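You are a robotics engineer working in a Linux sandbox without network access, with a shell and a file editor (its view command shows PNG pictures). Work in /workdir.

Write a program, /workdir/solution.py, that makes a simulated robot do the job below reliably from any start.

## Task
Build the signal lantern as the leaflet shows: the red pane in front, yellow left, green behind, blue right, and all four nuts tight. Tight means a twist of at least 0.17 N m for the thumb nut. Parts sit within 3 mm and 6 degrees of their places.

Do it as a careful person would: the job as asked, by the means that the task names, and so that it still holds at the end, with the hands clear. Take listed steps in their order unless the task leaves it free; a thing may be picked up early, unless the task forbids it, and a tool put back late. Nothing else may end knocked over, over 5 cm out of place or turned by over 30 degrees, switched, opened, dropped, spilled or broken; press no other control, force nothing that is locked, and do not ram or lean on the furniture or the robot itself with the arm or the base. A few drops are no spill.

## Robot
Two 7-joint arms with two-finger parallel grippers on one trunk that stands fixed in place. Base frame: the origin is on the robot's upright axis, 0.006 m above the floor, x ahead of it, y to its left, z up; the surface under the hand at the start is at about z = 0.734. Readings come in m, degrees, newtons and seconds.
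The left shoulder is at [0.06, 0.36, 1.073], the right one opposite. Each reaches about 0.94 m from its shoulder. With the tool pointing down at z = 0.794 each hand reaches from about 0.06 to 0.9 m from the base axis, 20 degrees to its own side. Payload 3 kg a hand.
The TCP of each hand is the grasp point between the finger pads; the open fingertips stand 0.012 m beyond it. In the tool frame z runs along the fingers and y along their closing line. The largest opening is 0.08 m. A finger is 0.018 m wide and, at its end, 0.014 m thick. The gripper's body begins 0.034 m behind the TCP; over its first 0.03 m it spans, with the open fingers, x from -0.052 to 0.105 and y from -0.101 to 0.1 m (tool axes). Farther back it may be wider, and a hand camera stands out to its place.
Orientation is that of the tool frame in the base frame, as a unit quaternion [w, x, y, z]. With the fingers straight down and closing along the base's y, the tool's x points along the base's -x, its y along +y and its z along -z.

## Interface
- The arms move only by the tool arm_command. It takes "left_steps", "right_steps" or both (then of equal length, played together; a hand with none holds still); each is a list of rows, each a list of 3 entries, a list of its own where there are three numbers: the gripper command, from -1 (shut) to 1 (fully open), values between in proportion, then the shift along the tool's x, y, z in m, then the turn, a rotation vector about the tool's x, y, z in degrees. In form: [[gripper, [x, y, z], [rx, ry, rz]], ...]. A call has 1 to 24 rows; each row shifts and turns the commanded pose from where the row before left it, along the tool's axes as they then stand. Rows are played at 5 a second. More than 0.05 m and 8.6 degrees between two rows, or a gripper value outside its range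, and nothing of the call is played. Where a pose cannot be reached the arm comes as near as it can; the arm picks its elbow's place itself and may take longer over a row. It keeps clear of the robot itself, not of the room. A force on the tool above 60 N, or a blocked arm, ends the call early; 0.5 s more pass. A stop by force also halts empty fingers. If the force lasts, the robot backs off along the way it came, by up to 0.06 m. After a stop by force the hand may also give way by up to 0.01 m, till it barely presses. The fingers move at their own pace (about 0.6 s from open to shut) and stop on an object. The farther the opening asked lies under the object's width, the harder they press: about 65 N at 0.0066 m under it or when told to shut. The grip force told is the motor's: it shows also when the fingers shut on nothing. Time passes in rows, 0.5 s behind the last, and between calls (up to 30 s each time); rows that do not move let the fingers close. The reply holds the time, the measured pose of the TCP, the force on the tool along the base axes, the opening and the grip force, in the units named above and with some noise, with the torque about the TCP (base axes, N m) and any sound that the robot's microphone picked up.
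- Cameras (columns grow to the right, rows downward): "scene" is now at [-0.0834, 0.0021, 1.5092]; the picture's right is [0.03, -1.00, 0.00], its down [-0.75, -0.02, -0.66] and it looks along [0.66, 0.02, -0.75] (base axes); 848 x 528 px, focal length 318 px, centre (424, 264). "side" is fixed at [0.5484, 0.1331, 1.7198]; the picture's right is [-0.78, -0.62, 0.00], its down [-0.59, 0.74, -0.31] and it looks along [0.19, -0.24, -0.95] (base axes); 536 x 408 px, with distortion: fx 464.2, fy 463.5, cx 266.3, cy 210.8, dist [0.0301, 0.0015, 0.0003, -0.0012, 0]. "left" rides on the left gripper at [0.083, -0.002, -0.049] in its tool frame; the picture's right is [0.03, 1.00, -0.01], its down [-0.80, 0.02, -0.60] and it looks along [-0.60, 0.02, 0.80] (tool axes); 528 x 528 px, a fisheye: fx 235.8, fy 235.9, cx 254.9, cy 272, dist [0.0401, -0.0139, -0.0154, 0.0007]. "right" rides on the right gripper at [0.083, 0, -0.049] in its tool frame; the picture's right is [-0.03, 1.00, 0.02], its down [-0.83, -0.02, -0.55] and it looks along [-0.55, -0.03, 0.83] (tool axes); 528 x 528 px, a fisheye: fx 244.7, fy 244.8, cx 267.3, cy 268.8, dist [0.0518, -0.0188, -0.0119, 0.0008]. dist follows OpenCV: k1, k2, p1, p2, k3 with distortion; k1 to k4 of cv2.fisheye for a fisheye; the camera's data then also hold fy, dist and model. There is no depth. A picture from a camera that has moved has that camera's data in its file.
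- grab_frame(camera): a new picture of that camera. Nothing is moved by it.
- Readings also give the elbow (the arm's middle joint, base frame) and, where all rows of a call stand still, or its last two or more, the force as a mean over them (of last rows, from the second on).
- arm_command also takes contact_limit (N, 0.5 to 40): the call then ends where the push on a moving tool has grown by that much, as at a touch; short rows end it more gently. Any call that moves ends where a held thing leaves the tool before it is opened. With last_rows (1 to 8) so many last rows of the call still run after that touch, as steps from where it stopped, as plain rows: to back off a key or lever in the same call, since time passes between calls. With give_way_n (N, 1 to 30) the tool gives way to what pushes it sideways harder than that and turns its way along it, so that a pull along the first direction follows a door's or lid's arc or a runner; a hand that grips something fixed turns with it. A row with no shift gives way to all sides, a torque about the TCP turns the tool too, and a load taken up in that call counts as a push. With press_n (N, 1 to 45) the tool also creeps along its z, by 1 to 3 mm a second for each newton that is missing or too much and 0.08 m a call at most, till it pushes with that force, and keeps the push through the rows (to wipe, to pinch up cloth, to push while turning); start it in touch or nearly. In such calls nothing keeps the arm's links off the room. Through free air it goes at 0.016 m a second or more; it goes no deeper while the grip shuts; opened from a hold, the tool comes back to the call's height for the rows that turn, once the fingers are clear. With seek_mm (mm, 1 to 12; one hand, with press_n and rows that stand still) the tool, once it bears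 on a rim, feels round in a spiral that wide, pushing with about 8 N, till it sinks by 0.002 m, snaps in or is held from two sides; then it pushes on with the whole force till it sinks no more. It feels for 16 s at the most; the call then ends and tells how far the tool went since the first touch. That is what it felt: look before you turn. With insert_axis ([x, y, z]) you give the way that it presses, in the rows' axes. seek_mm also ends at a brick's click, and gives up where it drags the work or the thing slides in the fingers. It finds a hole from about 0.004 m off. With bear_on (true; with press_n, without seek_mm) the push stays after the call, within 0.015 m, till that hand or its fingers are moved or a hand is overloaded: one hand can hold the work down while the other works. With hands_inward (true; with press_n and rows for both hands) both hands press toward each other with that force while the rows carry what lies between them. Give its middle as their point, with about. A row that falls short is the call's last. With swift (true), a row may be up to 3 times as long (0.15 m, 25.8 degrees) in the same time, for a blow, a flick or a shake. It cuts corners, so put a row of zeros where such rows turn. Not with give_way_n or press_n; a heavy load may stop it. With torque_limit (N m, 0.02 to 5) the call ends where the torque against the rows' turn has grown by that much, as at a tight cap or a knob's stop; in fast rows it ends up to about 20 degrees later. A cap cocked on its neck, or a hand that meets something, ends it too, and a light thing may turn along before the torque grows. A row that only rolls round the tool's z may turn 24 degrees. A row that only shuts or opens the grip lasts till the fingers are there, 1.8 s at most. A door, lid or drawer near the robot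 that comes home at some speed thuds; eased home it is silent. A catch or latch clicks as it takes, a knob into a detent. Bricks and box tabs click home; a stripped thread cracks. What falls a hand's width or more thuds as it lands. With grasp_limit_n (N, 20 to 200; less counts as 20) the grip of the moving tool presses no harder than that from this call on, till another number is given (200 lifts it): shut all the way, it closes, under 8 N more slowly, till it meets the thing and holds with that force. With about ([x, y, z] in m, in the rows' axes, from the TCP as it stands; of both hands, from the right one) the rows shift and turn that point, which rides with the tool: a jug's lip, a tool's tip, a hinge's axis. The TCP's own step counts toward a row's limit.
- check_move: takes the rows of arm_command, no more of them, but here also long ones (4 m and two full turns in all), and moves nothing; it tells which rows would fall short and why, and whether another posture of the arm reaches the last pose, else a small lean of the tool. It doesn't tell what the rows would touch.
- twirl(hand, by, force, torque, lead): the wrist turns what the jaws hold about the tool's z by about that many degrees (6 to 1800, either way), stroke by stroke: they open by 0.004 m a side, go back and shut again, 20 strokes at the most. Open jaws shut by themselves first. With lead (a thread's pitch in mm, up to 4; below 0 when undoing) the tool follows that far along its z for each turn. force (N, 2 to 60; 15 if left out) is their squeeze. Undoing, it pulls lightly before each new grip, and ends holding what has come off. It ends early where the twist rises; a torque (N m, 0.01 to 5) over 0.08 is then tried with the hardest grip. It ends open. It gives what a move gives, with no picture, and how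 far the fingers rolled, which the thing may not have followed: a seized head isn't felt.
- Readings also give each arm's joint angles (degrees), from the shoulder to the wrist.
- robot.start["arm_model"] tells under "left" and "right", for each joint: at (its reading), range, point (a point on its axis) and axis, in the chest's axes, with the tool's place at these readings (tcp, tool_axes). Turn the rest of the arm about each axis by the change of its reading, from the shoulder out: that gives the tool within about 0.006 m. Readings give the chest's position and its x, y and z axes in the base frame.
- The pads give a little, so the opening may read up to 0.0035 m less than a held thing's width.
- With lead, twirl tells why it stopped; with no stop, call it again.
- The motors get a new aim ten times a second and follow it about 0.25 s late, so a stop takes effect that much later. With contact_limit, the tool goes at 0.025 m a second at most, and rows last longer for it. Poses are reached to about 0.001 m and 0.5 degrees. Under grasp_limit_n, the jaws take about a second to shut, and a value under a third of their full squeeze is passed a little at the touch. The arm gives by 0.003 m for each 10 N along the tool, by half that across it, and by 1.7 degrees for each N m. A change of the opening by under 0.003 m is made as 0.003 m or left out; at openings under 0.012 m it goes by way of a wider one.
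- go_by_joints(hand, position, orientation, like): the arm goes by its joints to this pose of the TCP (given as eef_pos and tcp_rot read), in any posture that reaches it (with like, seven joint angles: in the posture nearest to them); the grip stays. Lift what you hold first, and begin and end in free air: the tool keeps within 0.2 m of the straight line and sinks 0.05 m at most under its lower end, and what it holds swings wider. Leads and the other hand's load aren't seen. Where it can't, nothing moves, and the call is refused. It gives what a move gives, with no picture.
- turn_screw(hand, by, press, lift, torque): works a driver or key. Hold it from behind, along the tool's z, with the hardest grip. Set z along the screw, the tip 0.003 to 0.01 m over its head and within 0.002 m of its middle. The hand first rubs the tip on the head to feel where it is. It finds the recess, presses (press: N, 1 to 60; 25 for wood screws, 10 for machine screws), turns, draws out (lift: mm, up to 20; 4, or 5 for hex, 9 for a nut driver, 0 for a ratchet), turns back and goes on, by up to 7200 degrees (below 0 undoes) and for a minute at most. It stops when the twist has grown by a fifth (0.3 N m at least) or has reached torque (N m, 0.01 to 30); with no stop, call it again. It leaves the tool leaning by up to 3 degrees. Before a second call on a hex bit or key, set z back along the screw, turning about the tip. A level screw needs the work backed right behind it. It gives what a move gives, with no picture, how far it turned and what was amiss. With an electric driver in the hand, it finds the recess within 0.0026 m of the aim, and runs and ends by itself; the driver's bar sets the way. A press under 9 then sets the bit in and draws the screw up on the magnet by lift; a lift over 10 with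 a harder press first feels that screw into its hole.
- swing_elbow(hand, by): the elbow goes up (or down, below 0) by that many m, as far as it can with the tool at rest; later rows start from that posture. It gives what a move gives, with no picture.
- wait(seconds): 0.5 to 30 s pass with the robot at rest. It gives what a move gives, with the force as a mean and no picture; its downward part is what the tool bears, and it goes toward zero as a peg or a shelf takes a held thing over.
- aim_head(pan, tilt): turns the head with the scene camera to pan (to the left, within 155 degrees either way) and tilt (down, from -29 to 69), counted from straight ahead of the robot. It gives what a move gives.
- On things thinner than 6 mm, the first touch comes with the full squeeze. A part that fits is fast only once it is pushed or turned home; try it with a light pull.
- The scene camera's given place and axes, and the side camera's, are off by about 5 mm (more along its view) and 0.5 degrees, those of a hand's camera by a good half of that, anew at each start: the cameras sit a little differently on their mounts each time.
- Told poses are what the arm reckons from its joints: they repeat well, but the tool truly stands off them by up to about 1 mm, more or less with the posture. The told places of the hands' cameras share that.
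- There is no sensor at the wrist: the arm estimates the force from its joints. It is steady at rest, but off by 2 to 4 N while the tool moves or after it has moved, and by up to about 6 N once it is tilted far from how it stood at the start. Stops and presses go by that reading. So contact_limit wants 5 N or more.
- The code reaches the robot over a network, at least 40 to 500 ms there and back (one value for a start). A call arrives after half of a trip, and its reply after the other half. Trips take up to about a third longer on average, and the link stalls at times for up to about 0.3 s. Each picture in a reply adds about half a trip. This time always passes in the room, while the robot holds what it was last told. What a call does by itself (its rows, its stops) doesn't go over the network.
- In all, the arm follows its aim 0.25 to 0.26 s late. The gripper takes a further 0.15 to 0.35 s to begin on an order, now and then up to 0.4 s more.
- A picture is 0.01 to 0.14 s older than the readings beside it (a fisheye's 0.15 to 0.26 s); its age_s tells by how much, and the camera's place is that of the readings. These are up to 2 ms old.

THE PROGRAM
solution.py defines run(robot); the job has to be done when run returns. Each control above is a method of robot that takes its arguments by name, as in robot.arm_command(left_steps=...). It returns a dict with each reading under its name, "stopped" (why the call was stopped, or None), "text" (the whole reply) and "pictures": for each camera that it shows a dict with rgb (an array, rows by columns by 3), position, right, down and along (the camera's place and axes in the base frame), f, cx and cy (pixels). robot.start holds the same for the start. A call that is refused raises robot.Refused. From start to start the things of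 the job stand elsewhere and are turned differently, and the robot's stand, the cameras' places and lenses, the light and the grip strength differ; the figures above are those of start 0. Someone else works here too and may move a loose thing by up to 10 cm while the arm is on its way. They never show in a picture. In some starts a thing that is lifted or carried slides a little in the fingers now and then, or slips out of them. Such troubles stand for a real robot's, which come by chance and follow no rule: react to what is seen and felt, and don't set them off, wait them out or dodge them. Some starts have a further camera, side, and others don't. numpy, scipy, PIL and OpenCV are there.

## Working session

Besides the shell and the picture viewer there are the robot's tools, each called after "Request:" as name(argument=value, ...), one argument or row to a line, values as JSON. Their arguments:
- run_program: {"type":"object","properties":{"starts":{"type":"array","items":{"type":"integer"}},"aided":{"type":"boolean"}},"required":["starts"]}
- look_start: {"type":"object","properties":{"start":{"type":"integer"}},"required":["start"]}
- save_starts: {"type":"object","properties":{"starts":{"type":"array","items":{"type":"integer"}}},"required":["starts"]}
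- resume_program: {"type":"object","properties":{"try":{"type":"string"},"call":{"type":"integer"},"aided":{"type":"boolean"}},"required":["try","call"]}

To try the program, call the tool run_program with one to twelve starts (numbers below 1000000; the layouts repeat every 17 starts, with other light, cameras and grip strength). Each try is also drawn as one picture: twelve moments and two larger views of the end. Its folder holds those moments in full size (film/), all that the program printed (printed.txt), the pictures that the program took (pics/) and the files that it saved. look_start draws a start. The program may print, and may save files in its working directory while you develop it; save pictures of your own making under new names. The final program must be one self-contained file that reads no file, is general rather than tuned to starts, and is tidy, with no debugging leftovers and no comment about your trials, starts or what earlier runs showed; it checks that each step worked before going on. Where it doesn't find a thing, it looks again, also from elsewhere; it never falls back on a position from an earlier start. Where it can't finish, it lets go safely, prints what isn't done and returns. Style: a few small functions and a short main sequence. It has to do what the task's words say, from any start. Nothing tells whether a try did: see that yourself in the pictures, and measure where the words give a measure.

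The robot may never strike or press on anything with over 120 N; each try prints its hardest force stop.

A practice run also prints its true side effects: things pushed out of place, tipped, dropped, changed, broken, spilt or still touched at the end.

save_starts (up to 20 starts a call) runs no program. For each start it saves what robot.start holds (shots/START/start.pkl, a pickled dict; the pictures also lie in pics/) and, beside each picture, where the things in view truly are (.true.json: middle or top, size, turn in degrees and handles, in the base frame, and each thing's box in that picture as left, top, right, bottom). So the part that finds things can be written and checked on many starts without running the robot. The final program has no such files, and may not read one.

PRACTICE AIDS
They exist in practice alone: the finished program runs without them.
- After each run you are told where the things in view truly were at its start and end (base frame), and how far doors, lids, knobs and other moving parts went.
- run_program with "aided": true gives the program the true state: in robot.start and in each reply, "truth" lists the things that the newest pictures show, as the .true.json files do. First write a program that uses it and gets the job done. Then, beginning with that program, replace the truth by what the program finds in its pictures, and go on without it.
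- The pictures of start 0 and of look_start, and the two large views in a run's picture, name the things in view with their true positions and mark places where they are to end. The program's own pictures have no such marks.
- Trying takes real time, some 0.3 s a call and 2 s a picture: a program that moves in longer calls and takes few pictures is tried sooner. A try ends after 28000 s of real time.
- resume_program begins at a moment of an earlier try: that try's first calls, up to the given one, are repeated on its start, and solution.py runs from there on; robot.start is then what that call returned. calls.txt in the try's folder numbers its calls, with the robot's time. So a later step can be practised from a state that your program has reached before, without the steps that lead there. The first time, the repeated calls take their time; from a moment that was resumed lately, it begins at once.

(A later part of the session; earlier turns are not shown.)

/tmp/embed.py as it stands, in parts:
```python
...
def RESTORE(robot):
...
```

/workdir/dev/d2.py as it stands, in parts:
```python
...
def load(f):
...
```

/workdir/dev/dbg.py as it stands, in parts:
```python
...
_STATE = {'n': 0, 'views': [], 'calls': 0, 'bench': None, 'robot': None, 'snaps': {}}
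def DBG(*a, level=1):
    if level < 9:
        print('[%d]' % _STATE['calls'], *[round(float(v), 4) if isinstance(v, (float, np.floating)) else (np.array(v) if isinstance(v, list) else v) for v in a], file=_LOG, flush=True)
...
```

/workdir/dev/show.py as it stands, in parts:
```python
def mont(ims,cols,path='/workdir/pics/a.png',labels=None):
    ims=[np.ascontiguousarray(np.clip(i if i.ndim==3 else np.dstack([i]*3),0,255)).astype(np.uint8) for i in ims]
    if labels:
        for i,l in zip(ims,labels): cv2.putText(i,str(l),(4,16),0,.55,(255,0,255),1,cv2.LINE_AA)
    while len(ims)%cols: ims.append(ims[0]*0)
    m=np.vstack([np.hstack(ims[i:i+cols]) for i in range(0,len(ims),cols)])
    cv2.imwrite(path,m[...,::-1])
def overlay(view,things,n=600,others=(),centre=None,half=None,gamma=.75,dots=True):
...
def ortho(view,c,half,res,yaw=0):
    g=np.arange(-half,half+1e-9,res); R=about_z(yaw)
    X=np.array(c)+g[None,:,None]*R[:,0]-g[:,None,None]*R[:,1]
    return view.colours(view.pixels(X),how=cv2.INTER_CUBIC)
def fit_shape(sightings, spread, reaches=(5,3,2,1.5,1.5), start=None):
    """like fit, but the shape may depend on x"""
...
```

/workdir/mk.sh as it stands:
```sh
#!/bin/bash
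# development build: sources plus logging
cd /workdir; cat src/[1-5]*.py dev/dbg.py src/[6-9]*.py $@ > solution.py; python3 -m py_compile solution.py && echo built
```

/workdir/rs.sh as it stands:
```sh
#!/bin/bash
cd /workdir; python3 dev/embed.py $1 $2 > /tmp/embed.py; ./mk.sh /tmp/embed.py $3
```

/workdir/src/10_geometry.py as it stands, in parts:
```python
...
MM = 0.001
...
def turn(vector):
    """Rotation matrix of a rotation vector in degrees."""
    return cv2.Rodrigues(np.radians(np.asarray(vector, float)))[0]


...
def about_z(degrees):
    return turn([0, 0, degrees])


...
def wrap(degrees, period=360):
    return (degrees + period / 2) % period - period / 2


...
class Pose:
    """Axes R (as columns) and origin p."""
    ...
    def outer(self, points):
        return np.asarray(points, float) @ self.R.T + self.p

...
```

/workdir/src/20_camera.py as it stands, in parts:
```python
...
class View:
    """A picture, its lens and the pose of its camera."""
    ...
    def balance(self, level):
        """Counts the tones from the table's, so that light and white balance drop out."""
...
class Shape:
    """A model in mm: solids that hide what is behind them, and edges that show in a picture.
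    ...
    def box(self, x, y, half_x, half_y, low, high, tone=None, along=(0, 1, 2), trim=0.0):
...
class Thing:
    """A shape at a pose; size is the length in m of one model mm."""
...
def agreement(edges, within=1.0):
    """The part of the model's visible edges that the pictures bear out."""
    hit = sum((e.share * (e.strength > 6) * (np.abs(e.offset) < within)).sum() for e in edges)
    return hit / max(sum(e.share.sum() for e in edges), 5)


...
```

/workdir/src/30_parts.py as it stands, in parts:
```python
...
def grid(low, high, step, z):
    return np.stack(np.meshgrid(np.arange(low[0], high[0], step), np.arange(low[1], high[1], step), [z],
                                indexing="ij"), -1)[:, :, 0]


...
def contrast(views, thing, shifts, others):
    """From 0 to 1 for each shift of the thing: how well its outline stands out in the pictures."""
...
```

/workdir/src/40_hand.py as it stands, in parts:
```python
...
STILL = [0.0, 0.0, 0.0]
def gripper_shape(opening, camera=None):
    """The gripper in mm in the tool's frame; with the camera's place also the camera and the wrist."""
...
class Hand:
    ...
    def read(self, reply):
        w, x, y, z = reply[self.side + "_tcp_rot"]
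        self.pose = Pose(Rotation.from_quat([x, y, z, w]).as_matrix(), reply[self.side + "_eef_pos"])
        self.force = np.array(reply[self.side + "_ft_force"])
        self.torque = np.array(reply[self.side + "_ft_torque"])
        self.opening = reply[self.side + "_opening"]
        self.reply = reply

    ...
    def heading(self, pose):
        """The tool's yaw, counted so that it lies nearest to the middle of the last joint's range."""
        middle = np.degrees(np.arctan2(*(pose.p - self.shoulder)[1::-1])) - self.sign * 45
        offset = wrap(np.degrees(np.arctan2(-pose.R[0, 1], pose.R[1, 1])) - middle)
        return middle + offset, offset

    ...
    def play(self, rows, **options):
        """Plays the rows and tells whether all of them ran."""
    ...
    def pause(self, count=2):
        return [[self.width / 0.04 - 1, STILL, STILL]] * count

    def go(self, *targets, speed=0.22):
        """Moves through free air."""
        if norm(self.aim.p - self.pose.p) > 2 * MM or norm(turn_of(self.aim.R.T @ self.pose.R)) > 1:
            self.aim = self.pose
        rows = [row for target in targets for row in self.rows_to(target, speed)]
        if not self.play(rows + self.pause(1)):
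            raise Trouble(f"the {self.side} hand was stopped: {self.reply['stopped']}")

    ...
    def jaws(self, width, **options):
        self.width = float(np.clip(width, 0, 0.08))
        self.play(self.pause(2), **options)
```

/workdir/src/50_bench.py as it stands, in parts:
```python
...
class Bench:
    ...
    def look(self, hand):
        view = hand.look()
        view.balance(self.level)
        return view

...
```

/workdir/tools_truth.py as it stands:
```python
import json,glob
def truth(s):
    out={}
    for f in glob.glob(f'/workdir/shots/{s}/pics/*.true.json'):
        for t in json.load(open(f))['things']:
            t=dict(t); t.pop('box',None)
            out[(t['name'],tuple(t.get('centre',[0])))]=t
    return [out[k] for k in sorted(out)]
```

```bash
cd /workdir; cut -c1-400 runs/013_start9/log.txt | tail -n +3 | sed "s/arm_command right {'grasp_limit_n': 20, 'torque_limit': 0.3}//"
```

```text
[9]    . arm_command right {'contact_limit': 7} p [569.5 -25.2 889.3] F [-0.1 -1.4 -1.5] T [ 0.05 -0.03  0.11] w 0.0337 0.0 
[10] t 705.6 nut z 5.2113 0.3819 ([0.569, -0.026, 0.881], -113.0, 0)
[11]    .  p [569.4 -26.  889.5] F [-0.5 -4.7 -0.8] T [ 0.14 -0.06  0.  ] w 0.0241 16.9 
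[13] t 712.3 nut z 5.1316 0.4878 ([0.569, -0.026, 0.88], 157.0, 0)
[14]    .  p [569.5 -26.2 889.7] F [-0.5 -5.2 -0.5] T [ 0.04  0.04 -0.14] w 0.023 17.2 
[16] t 719.4 nut z 5.0733 0.4855 ([0.569, -0.026, 0.88], 67.0, 0)
[17]    .  p [569.8 -25.7 890.1] F [-0.9 -1.6 -0.5] T [-0.02  0.02 -0.03] w 0.0241 16.9 
[19] t 725.9 nut z 4.4926 0.5096 ([0.57, -0.026, 0.88], -23.0, 0)
[20]    .  p [570.  -25.3 890. ] F [1.4 0.  1. ] T [ 0.01  0.1  -0.03] w 0.023 16.9 
[22] t 732.8 nut z 4.2756 0.4983 ([0.57, -0.026, 0.88], -113.0, 0)
[23]    .  p [570.2 -25.3 888.6] F [ 0.6 -2.7  0.2] T [ 0.11 -0.03 -0.03] w 0.0241 16.4 
[25] t 739.4 nut z 4.2389 0.5544 ([0.57, -0.026, 0.88], 157.0, 0)
[26]    .  p [570.  -25.2 889. ] F [ 0.5 -1.4 -0.2] T [-0.01  0.01 -0.09] w 0.023 17.0 
[28] t 745.9 nut z 3.5668 0.4437 ([0.57, -0.026, 0.879], 67.0, 0)
[29]    .  p [570.2 -25.2 888.8] F [-0.1 -2.1 -0.1] T [ 0.08  0.06 -0.01] w 0.0241 16.7 
[31] t 752.6 nut z 3.6697 0.592 ([0.57, -0.025, 0.879], -23.0, 0)
[32]    .  p [570.1 -25.2 887.9] F [ 0.3 -1.6 -0.5] T [ 0.02 -0.04 -0.04] w 0.023 17.0 
[34] t 759.3 nut z 3.5164 0.5624 ([0.57, -0.025, 0.879], -114.0, 0)
[35]    .  p [570.1 -24.9 887.9] F [ 3.  -0.9 -0.7] T [ 0.12  0.13 -0.02] w 0.0241 16.6 
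[37] t 766.4 nut z 3.1396 0.5812 ([0.57, -0.025, 0.879], 156.0, 0)
[38]    .  p [570.  -25.3 888. ] F [ 1.8 -2.6 -0.2] T [ 0.22  0.24 -0.05] w 0.023 16.8 
[40] t 773.2 nut z 3.2461 0.6025 ([0.57, -0.025, 0.879], 66.0, 0)
[41]    .  p [570.2 -24.9 887.7] F [ 3.3 -1.7  0.1] T [ 0.18  0.05 -0.09] w 0.0241 17.4 
[43] t 779.8 nut z 2.7414 0.6293 ([0.57, -0.025, 0.878], -24.0, 0)
[44]    .  p [570.6 -24.8 887.7] F [ 5.4  1.5 -2. ] T [0.12 0.22 0.09] w 0.023 16.9 
[46] t 786.9 nut z 2.8495 0.56 ([0.57, -0.025, 0.878], -115.0, 0)
[47]    .  p [570.5 -25.2 887.9] F [ 3.3 -0.7 -0.6] T [ 0.02 -0.01  0.04] w 0.0241 17.3 
[49] t 793.1 nut z 2.2496 0.5566 ([0.57, -0.026, 0.878], 155.0, 0)
[50]    .  p [570.3 -25.2 887.5] F [-0.6 -1.6  0.3] T [ 0.03 -0.11  0.  ] w 0.023 16.6 
[52] t 799.8 nut z 2.3658 0.5334 ([0.57, -0.026, 0.878], 65.0, 0)
[53]    .  p [570.2 -25.2 886.6] F [ 3.5  3.  -0.8] T [-0.33  0.09 -0.06] w 0.0241 17.0 
[55] t 806.3 nut z 1.7096 0.573 ([0.57, -0.026, 0.878], -25.0, 0)
[56]    .  p [570.5 -25.2 886.8] F [ 4.2 -0.7 -0.3] T [0.09 0.07 0.06] w 0.023 16.8 
[58] t 813.0 nut z 1.7897 0.4689 ([0.57, -0.026, 0.877], -114.0, 0)
[59]    .  p [570.1 -25.5 885.4] F [ 3.4 -1.2 -0.4] T [ 0.03  0.36 -0.05] w 0.0241 16.4 
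[61] t 819.2 nut z 1.704 0.5637 ([0.57, -0.025, 0.877], 155.0, 0)
[62]    .  p [570.3 -25.  885.7] F [4.6 0.6 0.8] T [-0.03  0.06 -0.04] w 0.023 16.3 
[64] t 826.0 nut z 1.4133 0.5079 ([0.57, -0.026, 0.877], 65.0, 0)
[65]    .  p [570.2 -25.3 885.6] F [ 3.1 -1.  -0.2] T [0.22 0.17 0.04] w 0.0241 16.8 
[67] t 832.3 nut z 1.172 0.5567 ([0.57, -0.026, 0.877], -25.0, 0)
[68]    .  p [570.3 -25.1 885.2] F [ 2.6  0.7 -0.3] T [-0.02 -0.05 -0.04] w 0.0232 16.8 
[70] t 839.2 nut z 1.027 0.5204 ([0.57, -0.026, 0.877], -115.0, 0)
[71]    .  p [570.6 -24.9 885.4] F [ 2.   1.1 -0.2] T [-0.29 -0.06 -0.17] w 0.0241 16.6 
[73] t 845.6 nut z 0.9114 0.4979 ([0.57, -0.026, 0.876], 154.0, 0)
[74]    .  p [570.3 -26.1 885.3] F [-0.7 -1.8  2.1] T [-0.07  0.08  0.11] w 0.0236 17.9 stopped in row 4 (right hand): the torque grew by the amount asked; the commanded pose is now the measured one
[76] t 850.9 nut z 0.8661 0.4302 ([0.57, -0.026, 0.876], 128.0, 0)
[77]    . twirl right {'hand': 'right', 'by': 60, 'force': 15, 'torque': 0.25, 'lead': 0.8} p [569.9 -25.4 885.7] F [ 0.9 -1.7 -0.8] T [0.19 0.15 0.01] w 0.0369 0.0 fingers rolled: 2.0 | strokes: 2 | stopped: the twist at the wrist rose to the torque asked for
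[79] t 865.6 nut z 0.7645 0.5005 ([0.57, -0.026, 0.876], 128.0, 0)
[80]    . twirl right {'hand': 'right', 'by': 60, 'force': 15, 'torque': 0.25, 'lead': 0.8} p [570.  -25.2 884.6] F [-0.4 -0.8 -1.3] T [ 0.   -0.1   0.06] w 0.0373 0.0 fingers rolled: 49.0 | strokes: 2 | stopped: the twist at the wrist rose to the torque asked for
[82] t 884.2 nut z 0.9684 0.4431 ([0.57, -0.026, 0.876], 128.0, 0)
```

```bash
cd /workdir && cat > dev/e2.py <<'EOF'
def run(robot):
    bench=RESTORE(robot); L,R=bench.hands; robot=L.robot
    home=R.pose
    def see():
        v=bench.look(R)
        DBG('t',R.reply['t'],*[(t['name'],t['centre'],t['yaw'],t['tilt']) for t in _STATE['truth'] if ('nut' in t['name'] or 'base' in t['name']) and t['centre'][2]>.8])
    def probe(sign,n):
        R.jaws(0,grasp_limit_n=200); R.play(R.pause(3))
        for k in range(n):
            R.play([[-1,STILL,[0,0,sign*1.0]]]+R.pause(4)); DBG('probe',sign,round(R.heading(R.pose)[0],1),R.torque,R.force)
            if abs(R.torque[2])>1.0: break
        see(); R.jaws(.034); R.aim=R.pose; R.go(home)
    probe(-1,25)
    probe(1,25)
    for q in (0.3,0.4,0.5,0.7,1.0):
        r=robot.twirl(hand='right',by=40,force=25,torque=q,lead=0.8); R.read(r); R.aim=R.pose
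        R.go(home); see()
EOF
./rs.sh 013_start9 82 dev/e2.py; tail -2 runs/013_start9/calls.txt; wc -l runs/013_start9/calls.txt
```

```text
built
490 884.2 s arm_command
491 884.3 s grab_frame
491 runs/013_start9/calls.txt
```

Request:
resume_program(
  try="013_start9",
  call=491,
  aided=true,
)

```text
start 9: the program ran to its end; ended at 1036 s after 76 calls; force stops 0; side effects: the hand isn't clear of lantern post0; picture: runs/014_start9/film.png
truly, at the start (base frame, m): lantern base middle [0.541, 0.04, 0.81], turned -112.0 degrees; lantern candle middle [0.732, 0.075, 0.77], turned -8.0 degrees; corner post middle [0.794, 0.342, 0.802], turned -78.0 degrees; corner post middle [0.8, 0.286, 0.802], turned -172.0 degrees; corner post middle [0.805, 0.23, 0.802], turned 96.0 degrees; corner post middle [0.81, 0.174, 0.802], turned -78.0 degrees; blue pane middle [0.803, -0.12, 0.801], turned 93.0 degrees; red pane middle [0.81, -0.238, 0.801], turned 93.0 degrees; green pane middle [0.749, -0.242, 0.801], turned 93.0 degrees; yellow pane middle [0.742, -0.124, 0.801], turned 93.0 degrees; lantern roof middle [0.611, -0.204, 0.78], turned 96.0 degrees; thumb nut middle [0.618, 0.224, 0.75], turned 40.0 degrees; thumb nut middle [0.602, 0.172, 0.75], turned -87.0 degrees; thumb nut middle [0.682, 0.279, 0.75], turned -2.0 degrees; thumb nut middle [0.573, 0.371, 0.75], turned -60.0 degrees; pane rack middle [0.776, -0.181, 0.755], turned -87.0 degrees
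truly, at the end (base frame, m): lantern base middle [0.543, 0.04, 0.81], turned -112.0 degrees; corner post middle [0.571, -0.027, 0.812], turned -112.0 degrees; corner post middle [0.61, 0.068, 0.812], turned 158.0 degrees; corner post middle [0.515, 0.107, 0.812], turned 68.0 degrees; corner post middle [0.477, 0.012, 0.812], turned -112.0 degrees; blue pane middle [0.525, -0.007, 0.811], turned 157.0 degrees; red pane middle [0.497, 0.06, 0.811], turned 68.0 degrees; green pane middle [0.591, 0.021, 0.811], turned 67.0 degrees; lantern roof middle [0.543, 0.041, 0.904], turned 68.0 degrees; thumb nut middle [0.618, 0.224, 0.75], turned 40.0 degrees; thumb nut middle [0.602, 0.172, 0.75], turned -87.0 degrees; thumb nut middle [0.682, 0.279, 0.75], turned -2.0 degrees; thumb nut middle [0.571, -0.027, 0.876], turned 125.0 degrees; pane rack middle [0.776, -0.181, 0.755], turned -87.0 degrees; post rack middle [0.802, 0.258, 0.754], turned -84.0 degrees
```

```bash
cd /workdir; cut -c1-300 runs/014_start9/log.txt | tail -n +2 
```

```text
[2]    . arm_command right {'grasp_limit_n': 200} p [568.9 -25.5 884.7] F [ 1.4 -1.8 -1. ] T [ 0.47 -0.21  0.22] w 0.0229 57.8 
[4] probe -1 158.4 [-0.43  0.4   0.13] [ 0.5 -2.1 -0.2]
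[5] probe -1 159.7 [-0.44  0.45  0.11] [ 1.5 -1.3 -1.1]
[6] probe -1 160.5 [-0.04  0.16  0.  ] [ 3.2  0.8 -2. ]
[7] probe -1 161.6 [-0.48  0.46  0.02] [ 2.  -1.4 -1.3]
[8] probe -1 162.3 [-0.5   0.44 -0.04] [ 0.7 -2.1 -0.3]
[9] probe -1 163.2 [-0.32  0.25 -0.14] [-0.7 -3.4  0.8]
[10] probe -1 164.3 [ 0.    0.08 -0.2 ] [-1.8 -3.8  0.9]
[11] probe -1 165.3 [ 0.53 -0.19 -0.04] [ 0.5 -1.3 -1.5]
[12] probe -1 166.3 [ 0.51 -0.18 -0.08] [-0.7 -2.5 -1.6]
[13] probe -1 167.1 [0.09 0.28 0.17] [ 2.   0.6 -1.1]
[14] probe -1 168.3 [ 0.42 -0.02  0.02] [ 0.9  0.1 -1.6]
[15] probe -1 169.3 [0.5  0.05 0.02] [ 1.6 -0.1 -1.9]
[16] probe -1 170.2 [-0.11  0.28  0.12] [-0.3 -3.  -0.4]
[17] probe -1 171.3 [ 0.3  -0.32 -0.25] [ 0.  -1.6 -1.4]
[18] probe -1 172.2 [-0.39  0.06  0.02] [-2.2 -5.1  1.1]
[19] probe -1 173.2 [-0.24  0.23  0.02] [ 2.  -2.5 -0.4]
[20] probe -1 174.3 [-0.27 -0.07 -0.09] [-1.4 -3.1  2. ]
[21] probe -1 175.3 [-0.23 -0.06 -0.05] [-2.1 -6.3  2. ]
[22] probe -1 176.3 [0.23 0.45 0.1 ] [ 3.8  0.  -1.2]
[23] probe -1 177.3 [-0.49  0.24 -0.1 ] [ 0.5 -4.3  0.8]
[24] probe -1 178.2 [-0.05  0.47  0.06] [ 2.8 -0.4  0.8]
[25] probe -1 179.4 [0.02 0.3  0.09] [ 1.7 -2.   0.8]
[26] probe -1 180.5 [-0.34  0.28  0.05] [ 1.  -2.   0.5]
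[27] probe -1 181.3 [ 0.41  0.26 -0.08] [ 0.7 -3.   0.3]
[28] probe -1 181.7 [-0.12  0.23 -0.41] [ 0.  -5.7  1.5]
[29] t 930.4 ('lantern base', [0.542, 0.041, 0.81], -112.0, 0) ('thumb nut', [0.571, -0.026, 0.876], 145.0, 0)
[32]    . arm_command right {'grasp_limit_n': 200} p [568.7 -24.8 885.2] F [-1.3 -3.5  2. ] T [ 0.15  0.18 -0.17] w 0.0236 58.5 
[34] probe 1 157.3 [ 0.13  0.16 -0.04] [-2.2 -4.3  2.3]
[35] probe 1 156.1 [-0.45  0.18 -0.1 ] [-0.3 -2.1  0.6]
[36] probe 1 155.5 [-0.36  0.08  0.05] [ 1.9  0.4 -1.6]
[37] probe 1 154.5 [-0.15 -0.18  0.1 ] [ 2.1  1.1 -2.3]
[38] probe 1 153.4 [-0.31  0.06  0.05] [ 3.   1.8 -1.8]
[39] probe 1 152.5 [ 0.49 -0.15 -0.04] [-0.2 -1.8 -1.9]
[40] probe 1 151.2 [ 0.55 -0.42  0.08] [-2.5 -5.3 -0.8]
[41] probe 1 150.2 [ 0.43 -0.25  0.17] [ 1.8 -0.9 -0.3]
[42] probe 1 149.3 [-0.59  0.16 -0.14] [-1.1 -2.6  1.8]
[43] probe 1 148.2 [ 0.57 -0.26 -0.06] [ 0.  -2.  -1.2]
[44] probe 1 147.5 [-0.55  0.22  0.03] [-0.6 -1.4  0. ]
[45] probe 1 146.5 [-0.29  0.06 -0.12] [-1.8 -3.4  1.5]
[46] probe 1 145.4 [-0.45  0.39  0.1 ] [ 2.4  0.3 -2.6]
[47] probe 1 144.3 [ 0.47 -0.12  0.04] [-0.7 -5.4 -2.3]
[48] probe 1 143.4 [ 0.36 -0.06  0.26] [ 1.2 -4.3 -2.2]
[49] probe 1 142.4 [-0.49  0.19  0.03] [-1.2 -5.4  0.5]
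[50] probe 1 141.2 [ 0.63 -0.24  0.07] [-0.7 -3.9 -1.5]
[51] probe 1 140.2 [ 0.02 -0.01  0.  ] [-1.2 -4.   0.4]
[52] probe 1 139.4 [ 0.45 -0.03  0.19] [ 2.5 -1.5 -2. ]
[53] probe 1 138.1 [0.07 0.06 0.29] [ 2.8 -0.5 -1.9]
[54] probe 1 137.5 [-0.51  0.22 -0.04] [-0.7 -2.9  0.3]
[55] probe 1 136.5 [ 0.51 -0.23  0.17] [ 1.6 -1.6 -2.4]
[56] probe 1 135.5 [-0.41  0.31  0.12] [ 1.8 -0.9 -2.8]
[57] probe 1 134.6 [-0.43  0.28  0.05] [ 0.1 -2.  -0.7]
[58] probe 1 133.7 [-0.42  0.26  0.05] [-1.2 -2.3  0. ]
[59] t 979.1 ('lantern base', [0.543, 0.04, 0.81], -113.0, 0) ('thumb nut', [0.57, -0.027, 0.876], 133.0, 0)
[62]    . twirl right {'hand': 'right', 'by': 40, 'force': 25, 'torque': 0.3, 'lead': 0.8} p [569.9 -26.3 885.4] F [ 0.8 -3.5 -1.6] T [0.32 0.03 0.08] w 0.0371 0.2 fingers rolled: 21.0 | strokes: 2 | stopped: the twist at the wrist rose to the torque asked for
[64] t 999.1 ('lantern base', [0.543, 0.04, 0.81], -113.0, 0) ('thumb nut', [0.57, -0.027, 0.876], 128.0, 0)
[65]    . twirl right {'hand': 'right', 'by': 40, 'force': 25, 'torque': 0.4, 'lead': 0.8} p [569.7 -24.5 884.5] F [ 0.1 -2.2 -1.8] T [ 0.16  0.03 -0.02] w 0.0367 0.1 fingers rolled: 40.0 | strokes: 1
[67] t 1008.4 ('lantern base', [0.543, 0.04, 0.81], -112.0, 0) ('thumb nut', [0.571, -0.027, 0.876], 127.0, 0)
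[68]    . twirl right {'hand': 'right', 'by': 40, 'force': 25, 'torque': 0.5, 'lead': 0.8} p [569.5 -24.4 884.7] F [-1.1 -2.3 -1.9] T [ 0.05 -0.01 -0.03] w 0.0365 0.0 fingers rolled: 40.0 | strokes: 1
[70] t 1017.7 ('lantern base', [0.543, 0.04, 0.81], -112.0, 0) ('thumb nut', [0.571, -0.027, 0.876], 126.0, 0)
[71]    . twirl right {'hand': 'right', 'by': 40, 'force': 25, 'torque': 0.7, 'lead': 0.8} p [569.8 -24.6 885. ] F [ 1.4 -1.  -1.5] T [-0.1   0.1   0.11] w 0.0365 0.1 fingers rolled: 40.0 | strokes: 1
[73] t 1026.7 ('lantern base', [0.543, 0.04, 0.81], -112.0, 0) ('thumb nut', [0.571, -0.027, 0.876], 125.0, 0)
[74]    . twirl right {'hand': 'right', 'by': 40, 'force': 25, 'torque': 1.0, 'lead': 0.8} p [569.  -24.8 884. ] F [ 0.7 -0.7  0.4] T [-0.03  0.12 -0.02] w 0.0365 0.1 fingers rolled: 40.0 | strokes: 1
[76] t 1035.3 ('lantern base', [0.543, 0.04, 0.81], -112.0, 0) ('thumb nut', [0.571, -0.027, 0.876], 125.0, 0)
```

```bash
cd /workdir && cat > dev/e2.py <<'EOF'
def run(robot):
    bench=RESTORE(robot); L,R=bench.hands; robot=L.robot
    home=R.pose
    def see():
        v=bench.look(R)
        return [t['yaw'] for t in sorted(_STATE['truth'],key=lambda t:t['name']) if ('nut' in t['name'] or 'base' in t['name']) and t['centre'][2]>.8]
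    def probe(step,n,grip):
        if grip: R.jaws(0,grasp_limit_n=grip); R.play(R.pause(3))
        T=[];Y=[see()]
        for k in range(n):
            R.play([[R.width/.04-1,STILL,[0,0,step]]]); T.append([*R.torque,*R.force,R.opening*1000])
            if k%6==5:
                Y.append(see())
                if abs(wrap(Y[-1][0]-Y[0][0]))>4: break
        T=np.array(T); DBG('probe',step,grip,R.reply['right_grip_force'],T[:,2].round(2),'mean',T[:,2].reshape(-1,6).mean(1),repr(Y))
        np.save('T%d_%d.npy'%(_STATE['calls'],grip),T)
        R.jaws(.034); R.aim=R.pose; R.go(home)
    probe(3,24,0)
    probe(3,24,20)
    probe(3,24,30)
    probe(3,24,45)
    probe(3,24,200)
EOF
./rs.sh 013_start9 82 dev/e2.py
```

```text
built
```

Request:
resume_program(
  try="013_start9",
  call=491,
  aided=true,
)

```text
start 9: the program ran to its end; ended at 1034 s after 164 calls; force stops 0; side effects: the hand isn't clear of lantern post0; picture: runs/015_start9/film.png
truly, at the start (base frame, m): lantern base middle [0.541, 0.04, 0.81], turned -112.0 degrees; lantern candle middle [0.732, 0.075, 0.77], turned -8.0 degrees; corner post middle [0.794, 0.342, 0.802], turned -78.0 degrees; corner post middle [0.8, 0.286, 0.802], turned -172.0 degrees; corner post middle [0.805, 0.23, 0.802], turned 96.0 degrees; corner post middle [0.81, 0.174, 0.802], turned -78.0 degrees; blue pane middle [0.803, -0.12, 0.801], turned 93.0 degrees; red pane middle [0.81, -0.238, 0.801], turned 93.0 degrees; green pane middle [0.749, -0.242, 0.801], turned 93.0 degrees; yellow pane middle [0.742, -0.124, 0.801], turned 93.0 degrees; lantern roof middle [0.611, -0.204, 0.78], turned 96.0 degrees; thumb nut middle [0.618, 0.224, 0.75], turned 40.0 degrees; thumb nut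 middle [0.602, 0.172, 0.75], turned -87.0 degrees; thumb nut middle [0.682, 0.279, 0.75], turned -2.0 degrees; thumb nut middle [0.573, 0.371, 0.75], turned -60.0 degrees; pane rack middle [0.776, -0.181, 0.755], turned -87.0 degrees
truly, at the end (base frame, m): lantern base middle [0.543, 0.04, 0.81], turned -113.0 degrees; corner post middle [0.57, -0.027, 0.812], turned -113.0 degrees; corner post middle [0.61, 0.068, 0.812], turned 157.0 degrees; corner post middle [0.515, 0.107, 0.812], turned 67.0 degrees; corner post middle [0.476, 0.013, 0.812], turned -113.0 degrees; blue pane middle [0.524, -0.006, 0.811], turned 157.0 degrees; red pane middle [0.497, 0.061, 0.811], turned 67.0 degrees; green pane middle [0.591, 0.021, 0.811], turned 67.0 degrees; yellow pane middle [0.564, 0.087, 0.811], turned 157.0 degrees; lantern roof middle [0.543, 0.041, 0.904], turned 67.0 degrees; thumb nut middle [0.618, 0.224, 0.75], turned 40.0 degrees; thumb nut middle [0.602, 0.172, 0.75], turned -87.0 degrees; thumb nut middle [0.682, 0.279, 0.75], turned -2.0 degrees; thumb nut middle [0.57, -0.027, 0.876], turned 88.0 degrees; pane rack middle [0.776, -0.181, 0.755], turned -87.0 degrees; post rack middle [0.802, 0.258, 0.754], turned -84.0 degrees
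```

```bash
cd /workdir; cut -c1-420 $(ls -d runs/* | tail -1)/log.txt | tail -n +2 
```

```text
[30] probe 3 0 0.0 [ 0.08  0.01 -0.05  0.02  0.05  0.1   0.04  0.05  0.   -0.02 -0.01  0.06  0.01  0.   -0.01 -0.04 -0.05 -0.02 -0.02  0.06 -0.01 -0.02  0.01  0.02] mean [ 0.035  0.02  -0.018  0.007] [[-112.0, 128.0], [-112.0, 128.0], [-112.0, 128.0], [-112.0, 128.0], [-112.0, 128.0]]
[33]    . arm_command right {'grasp_limit_n': 20} p [568.4 -24.9 884.5] F [ 0.5 -2.7  1.4] T [ 0.35 -0.02  0.02] w 0.0236 17.5 
[63] probe 3 20 16.7 [ 0.18  0.23  0.23  0.19  0.2   0.2   0.15  0.09  0.12  0.19  0.42  0.34  0.21  0.16  0.18  0.21  0.19  0.17  0.11 -0.02  0.03  0.02  0.16  0.32] mean [0.205 0.218 0.187 0.103] [[-112.0, 128.0], [-112.0, 127.0], [-112.0, 126.0], [-112.0, 125.0], [-112.0, 124.0]]
[66]    . arm_command right {'grasp_limit_n': 30} p [568.  -25.7 885.2] F [ 1.6 -2.9 -2.2] T [0.02 0.06 0.03] w 0.023 28.6 
[96] probe 3 30 29.5 [ 0.42  0.43  0.42  0.43  0.47  0.39  0.39  0.34  0.3   0.1   0.05 -0.09  0.27  0.36  0.35  0.36  0.31  0.23  0.32  0.3   0.16  0.31  0.22  0.02] mean [0.427 0.182 0.313 0.222] [[-112.0, 124.0], [-112.0, 120.0], [-112.0, 119.0], [-113.0, 117.0], [-113.0, 116.0]]
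[99]    . arm_command right {'grasp_limit_n': 45} p [569.7 -26.4 884.9] F [-1.3 -2.9 -0.9] T [-0.48 -0.12 -0.05] w 0.023 39.5 
[129] probe 3 45 44.0 [0.3  0.45 0.4  0.48 0.51 0.48 0.47 0.33 0.45 0.45 0.35 0.32 0.28 0.27 0.18 0.16 0.38 0.64 0.55 0.46 0.5  0.5  0.36 0.49] mean [0.437 0.395 0.318 0.477] [[-112.0, 117.0], [-113.0, 111.0], [-113.0, 108.0], [-113.0, 107.0], [-113.0, 104.0]]
[132]    . arm_command right {'grasp_limit_n': 200} p [570.3 -26.2 884.7] F [-2.2 -3.9  0.9] T [-0.55  0.09 -0.12] w 0.0236 57.9 
[162] probe 3 200 58.2 [0.54 0.4  0.29 0.39 0.25 0.47 0.71 0.76 0.78 0.75 0.93 0.63 0.74 0.77 0.67 0.77 0.57 0.49 0.28 0.22 0.33 0.16 0.45 0.81] mean [0.39  0.76  0.668 0.375] [[-112.0, 104.0], [-113.0, 103.0], [-113.0, 93.0], [-113.0, 89.0], [-113.0, 88.0]]
```

```bash
cd /workdir && cat > dev/t11.py <<'EOF'
exec(open('/workdir/dev/d2.py').read())
print({t['name'] for s in range(17) for t in truth(s)})
ims=[];L=[]
for s in (0,2,6,10,12,13,14,15,16):
    S=pickle.load(open(f'shots/{s}/start.pkl','rb')); T=truth(s); z=[t for t in T if 'base' in t['name']][0]['foot_top_z'][0]
    f=glob.glob(f'runs/007_start{s+102}/pics.pkl')
    v=View(list(pickle.load(open(f[0],'rb')).values())[0]) if f else View(S['pictures']['right'])
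    im=np.ascontiguousarray(ortho(v,(.75,0,z),.4,.0016,-90))
    for x in (.8,.9,1.0): cv2.line(im,(0,int((1.15-x)/.0016)),(30,int((1.15-x)/.0016)),(255,0,0),2)
    ims.append(im);L.append(s)
    print(s,[(t['name'],np.array(t['size'])/[b for b in T if 'base' in b['name']][0]['size'][0]*127) for t in T if 'rack' in t['name']])
mont(ims,3,labels=L)
EOF
python3 dev/t11.py
```

```text
{'green pane', 'thumb nut', 'red pane', 'corner post', 'lantern roof', 'yellow pane', 'blue pane', 'lantern base', 'post rack', 'lantern candle', 'pane rack'}
0 [('post rack', array([207.54,  53.69,  22.72]))]
2 [('post rack', array([208.2 ,  54.13,  22.9 ]))]
6 [('post rack', array([207.31,  54.16,  23.35]))]
10 [('pane rack', array([215.3 ,  92.27,  24.8 ]))]
12 [('pane rack', array([215.8 ,  92.93,  24.78]))]
13 [('post rack', array([207.31,  54.16,  23.35]))]
14 [('post rack', array([208.44,  54.29,  23.27]))]
15 [('pane rack', array([215.39,  92.46,  25.4 ]))]
16 [('post rack', array([207.82,  53.88,  23.09]))]
```

View /workdir/pics/a.png

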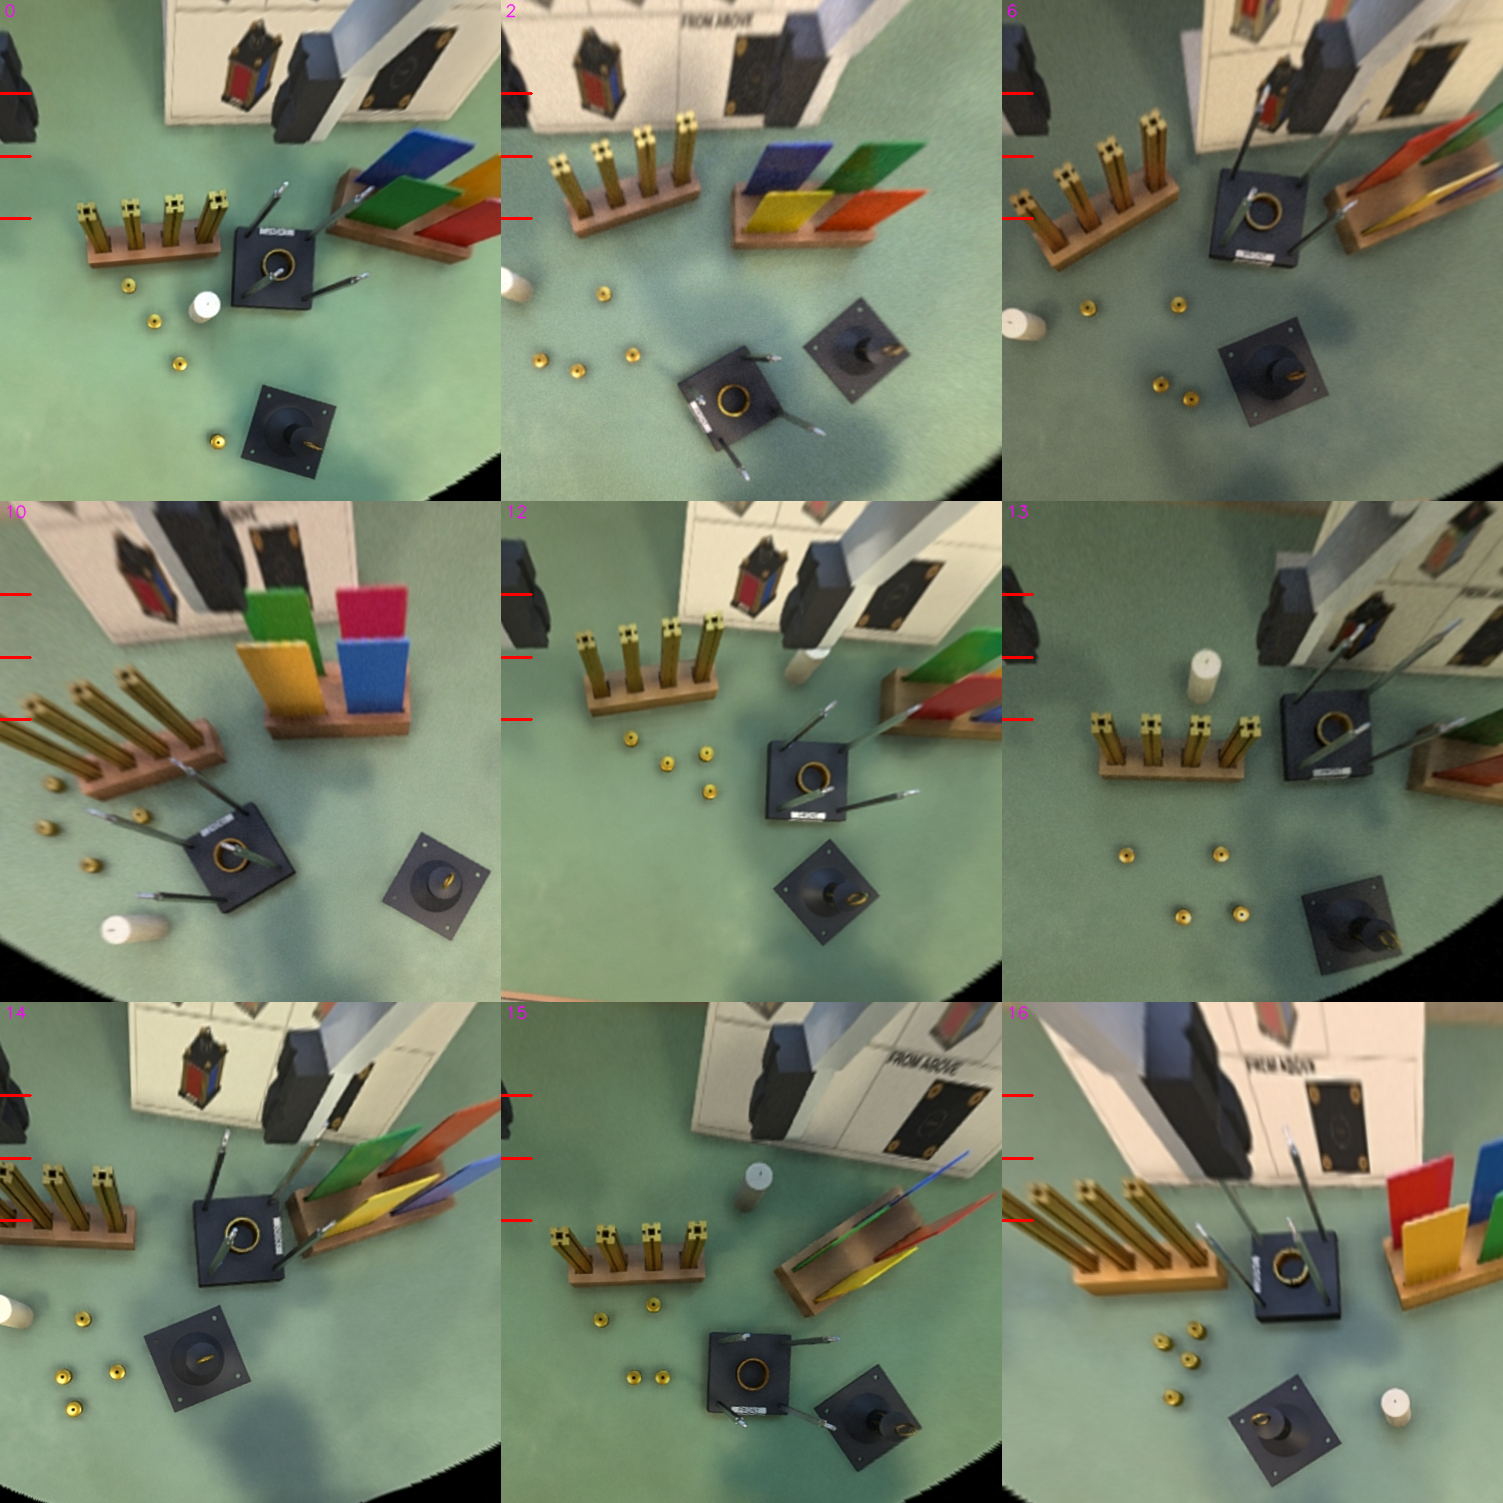

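```bash
cd /workdir && cat >> dev/d2.py <<'EOF'
def rot_of(q): return Rotation.from_quat([q[1], q[2], q[3], q[0]]).as_matrix()
def mkview(p,w=80):
    v=View(p); v.tool=Pose(rot_of(p['q']),p['p']); v.hand=Thing('hand',gripper_shape(w),v.tool); return v
EOF
cat > dev/t11.py <<'EOF'
exec(open('/workdir/dev/d2.py').read())
ims=[]
for s,x0,y0,a in ((0,.955,-.05,0),(2,.94,.14,2),(10,.94,.04,6),(12,.93,-.07,-8),(14,.95,0,-9),(16,.86,-.02,0),(15,.9,-.1,-10),(6,.93,-.1,8)):
    T=truth(s); b=[t for t in T if 'base' in t['name']][0]; z=b['foot_top_z'][0]
    P=pickle.load(open(f'runs/007_start{s+102}/pics.pkl','rb')); V=[mkview(p) for k,p in P.items() if k!='scene']
    for v in V: v.balance(z)
    def mk(x,w=200):
        sh=Shape(5); sh._between=lambda a,b:a+np.outer((np.arange(50)+1)/51,b-a)
        sh.box(1,0,1,w+x[3],0,280+x[4],np.array((1,0,0.)),(1,2))
        return Thing('l',sh,Pose(about_z(a+x[2])@turn([0,30+x[5],0]),(x0+x[0]*MM,y0+x[1]*MM,z)))
    sh=grid((-.02,-.08),(.02,.08),.003,0).reshape(-1,3)
    C=[(c.max(),w,sh[c.argmax()]) for w in range(160,240,4) for c in [contrast(V,mk(np.zeros(6),w),sh,())]]
    c,w,d=max(C,key=lambda e:e[0]); x0+=d[0]; y0+=d[1]
    VS=V+[View(P['scene'])]
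    x,E=fit_shape(lambda x:[(v,mk(x,w),()) for v in VS],[10,10,5,10,30,5],(10,7,5,3,2,2))
    print(s,b['size'][0],round(c,2),w+x[3],x,agreement(E)); ims.append(overlay(VS[-1],[mk(x,w)],380))
mont(ims,4)
EOF
python3 dev/t11.py
```

```text
0 0.123 0.83 224.938720967114 [ 0.74  0.26  0.92  0.94 -5.72 -2.69] 0.7219166995280833
2 0.122 0.72 221.06291730902592 [  2.63  -0.71  -0.58  -2.94   2.32 -12.46] 0.5834075671392611Traceback (most recent call last):
  File "/workdir/dev/t11.py", line 5, in <module>
    P=pickle.load(open(f'runs/007_start{s+102}/pics.pkl','rb')); V=[mkview(p) for k,p in P.items() if k!='scene']
                  ~~~~^^^^^^^^^^^^^^^^^^^^^^^^^^^^^^^^^^^^^^^^
FileNotFoundError: [Errno 2] No such file or directory: 'runs/007_start112/pics.pkl'
```

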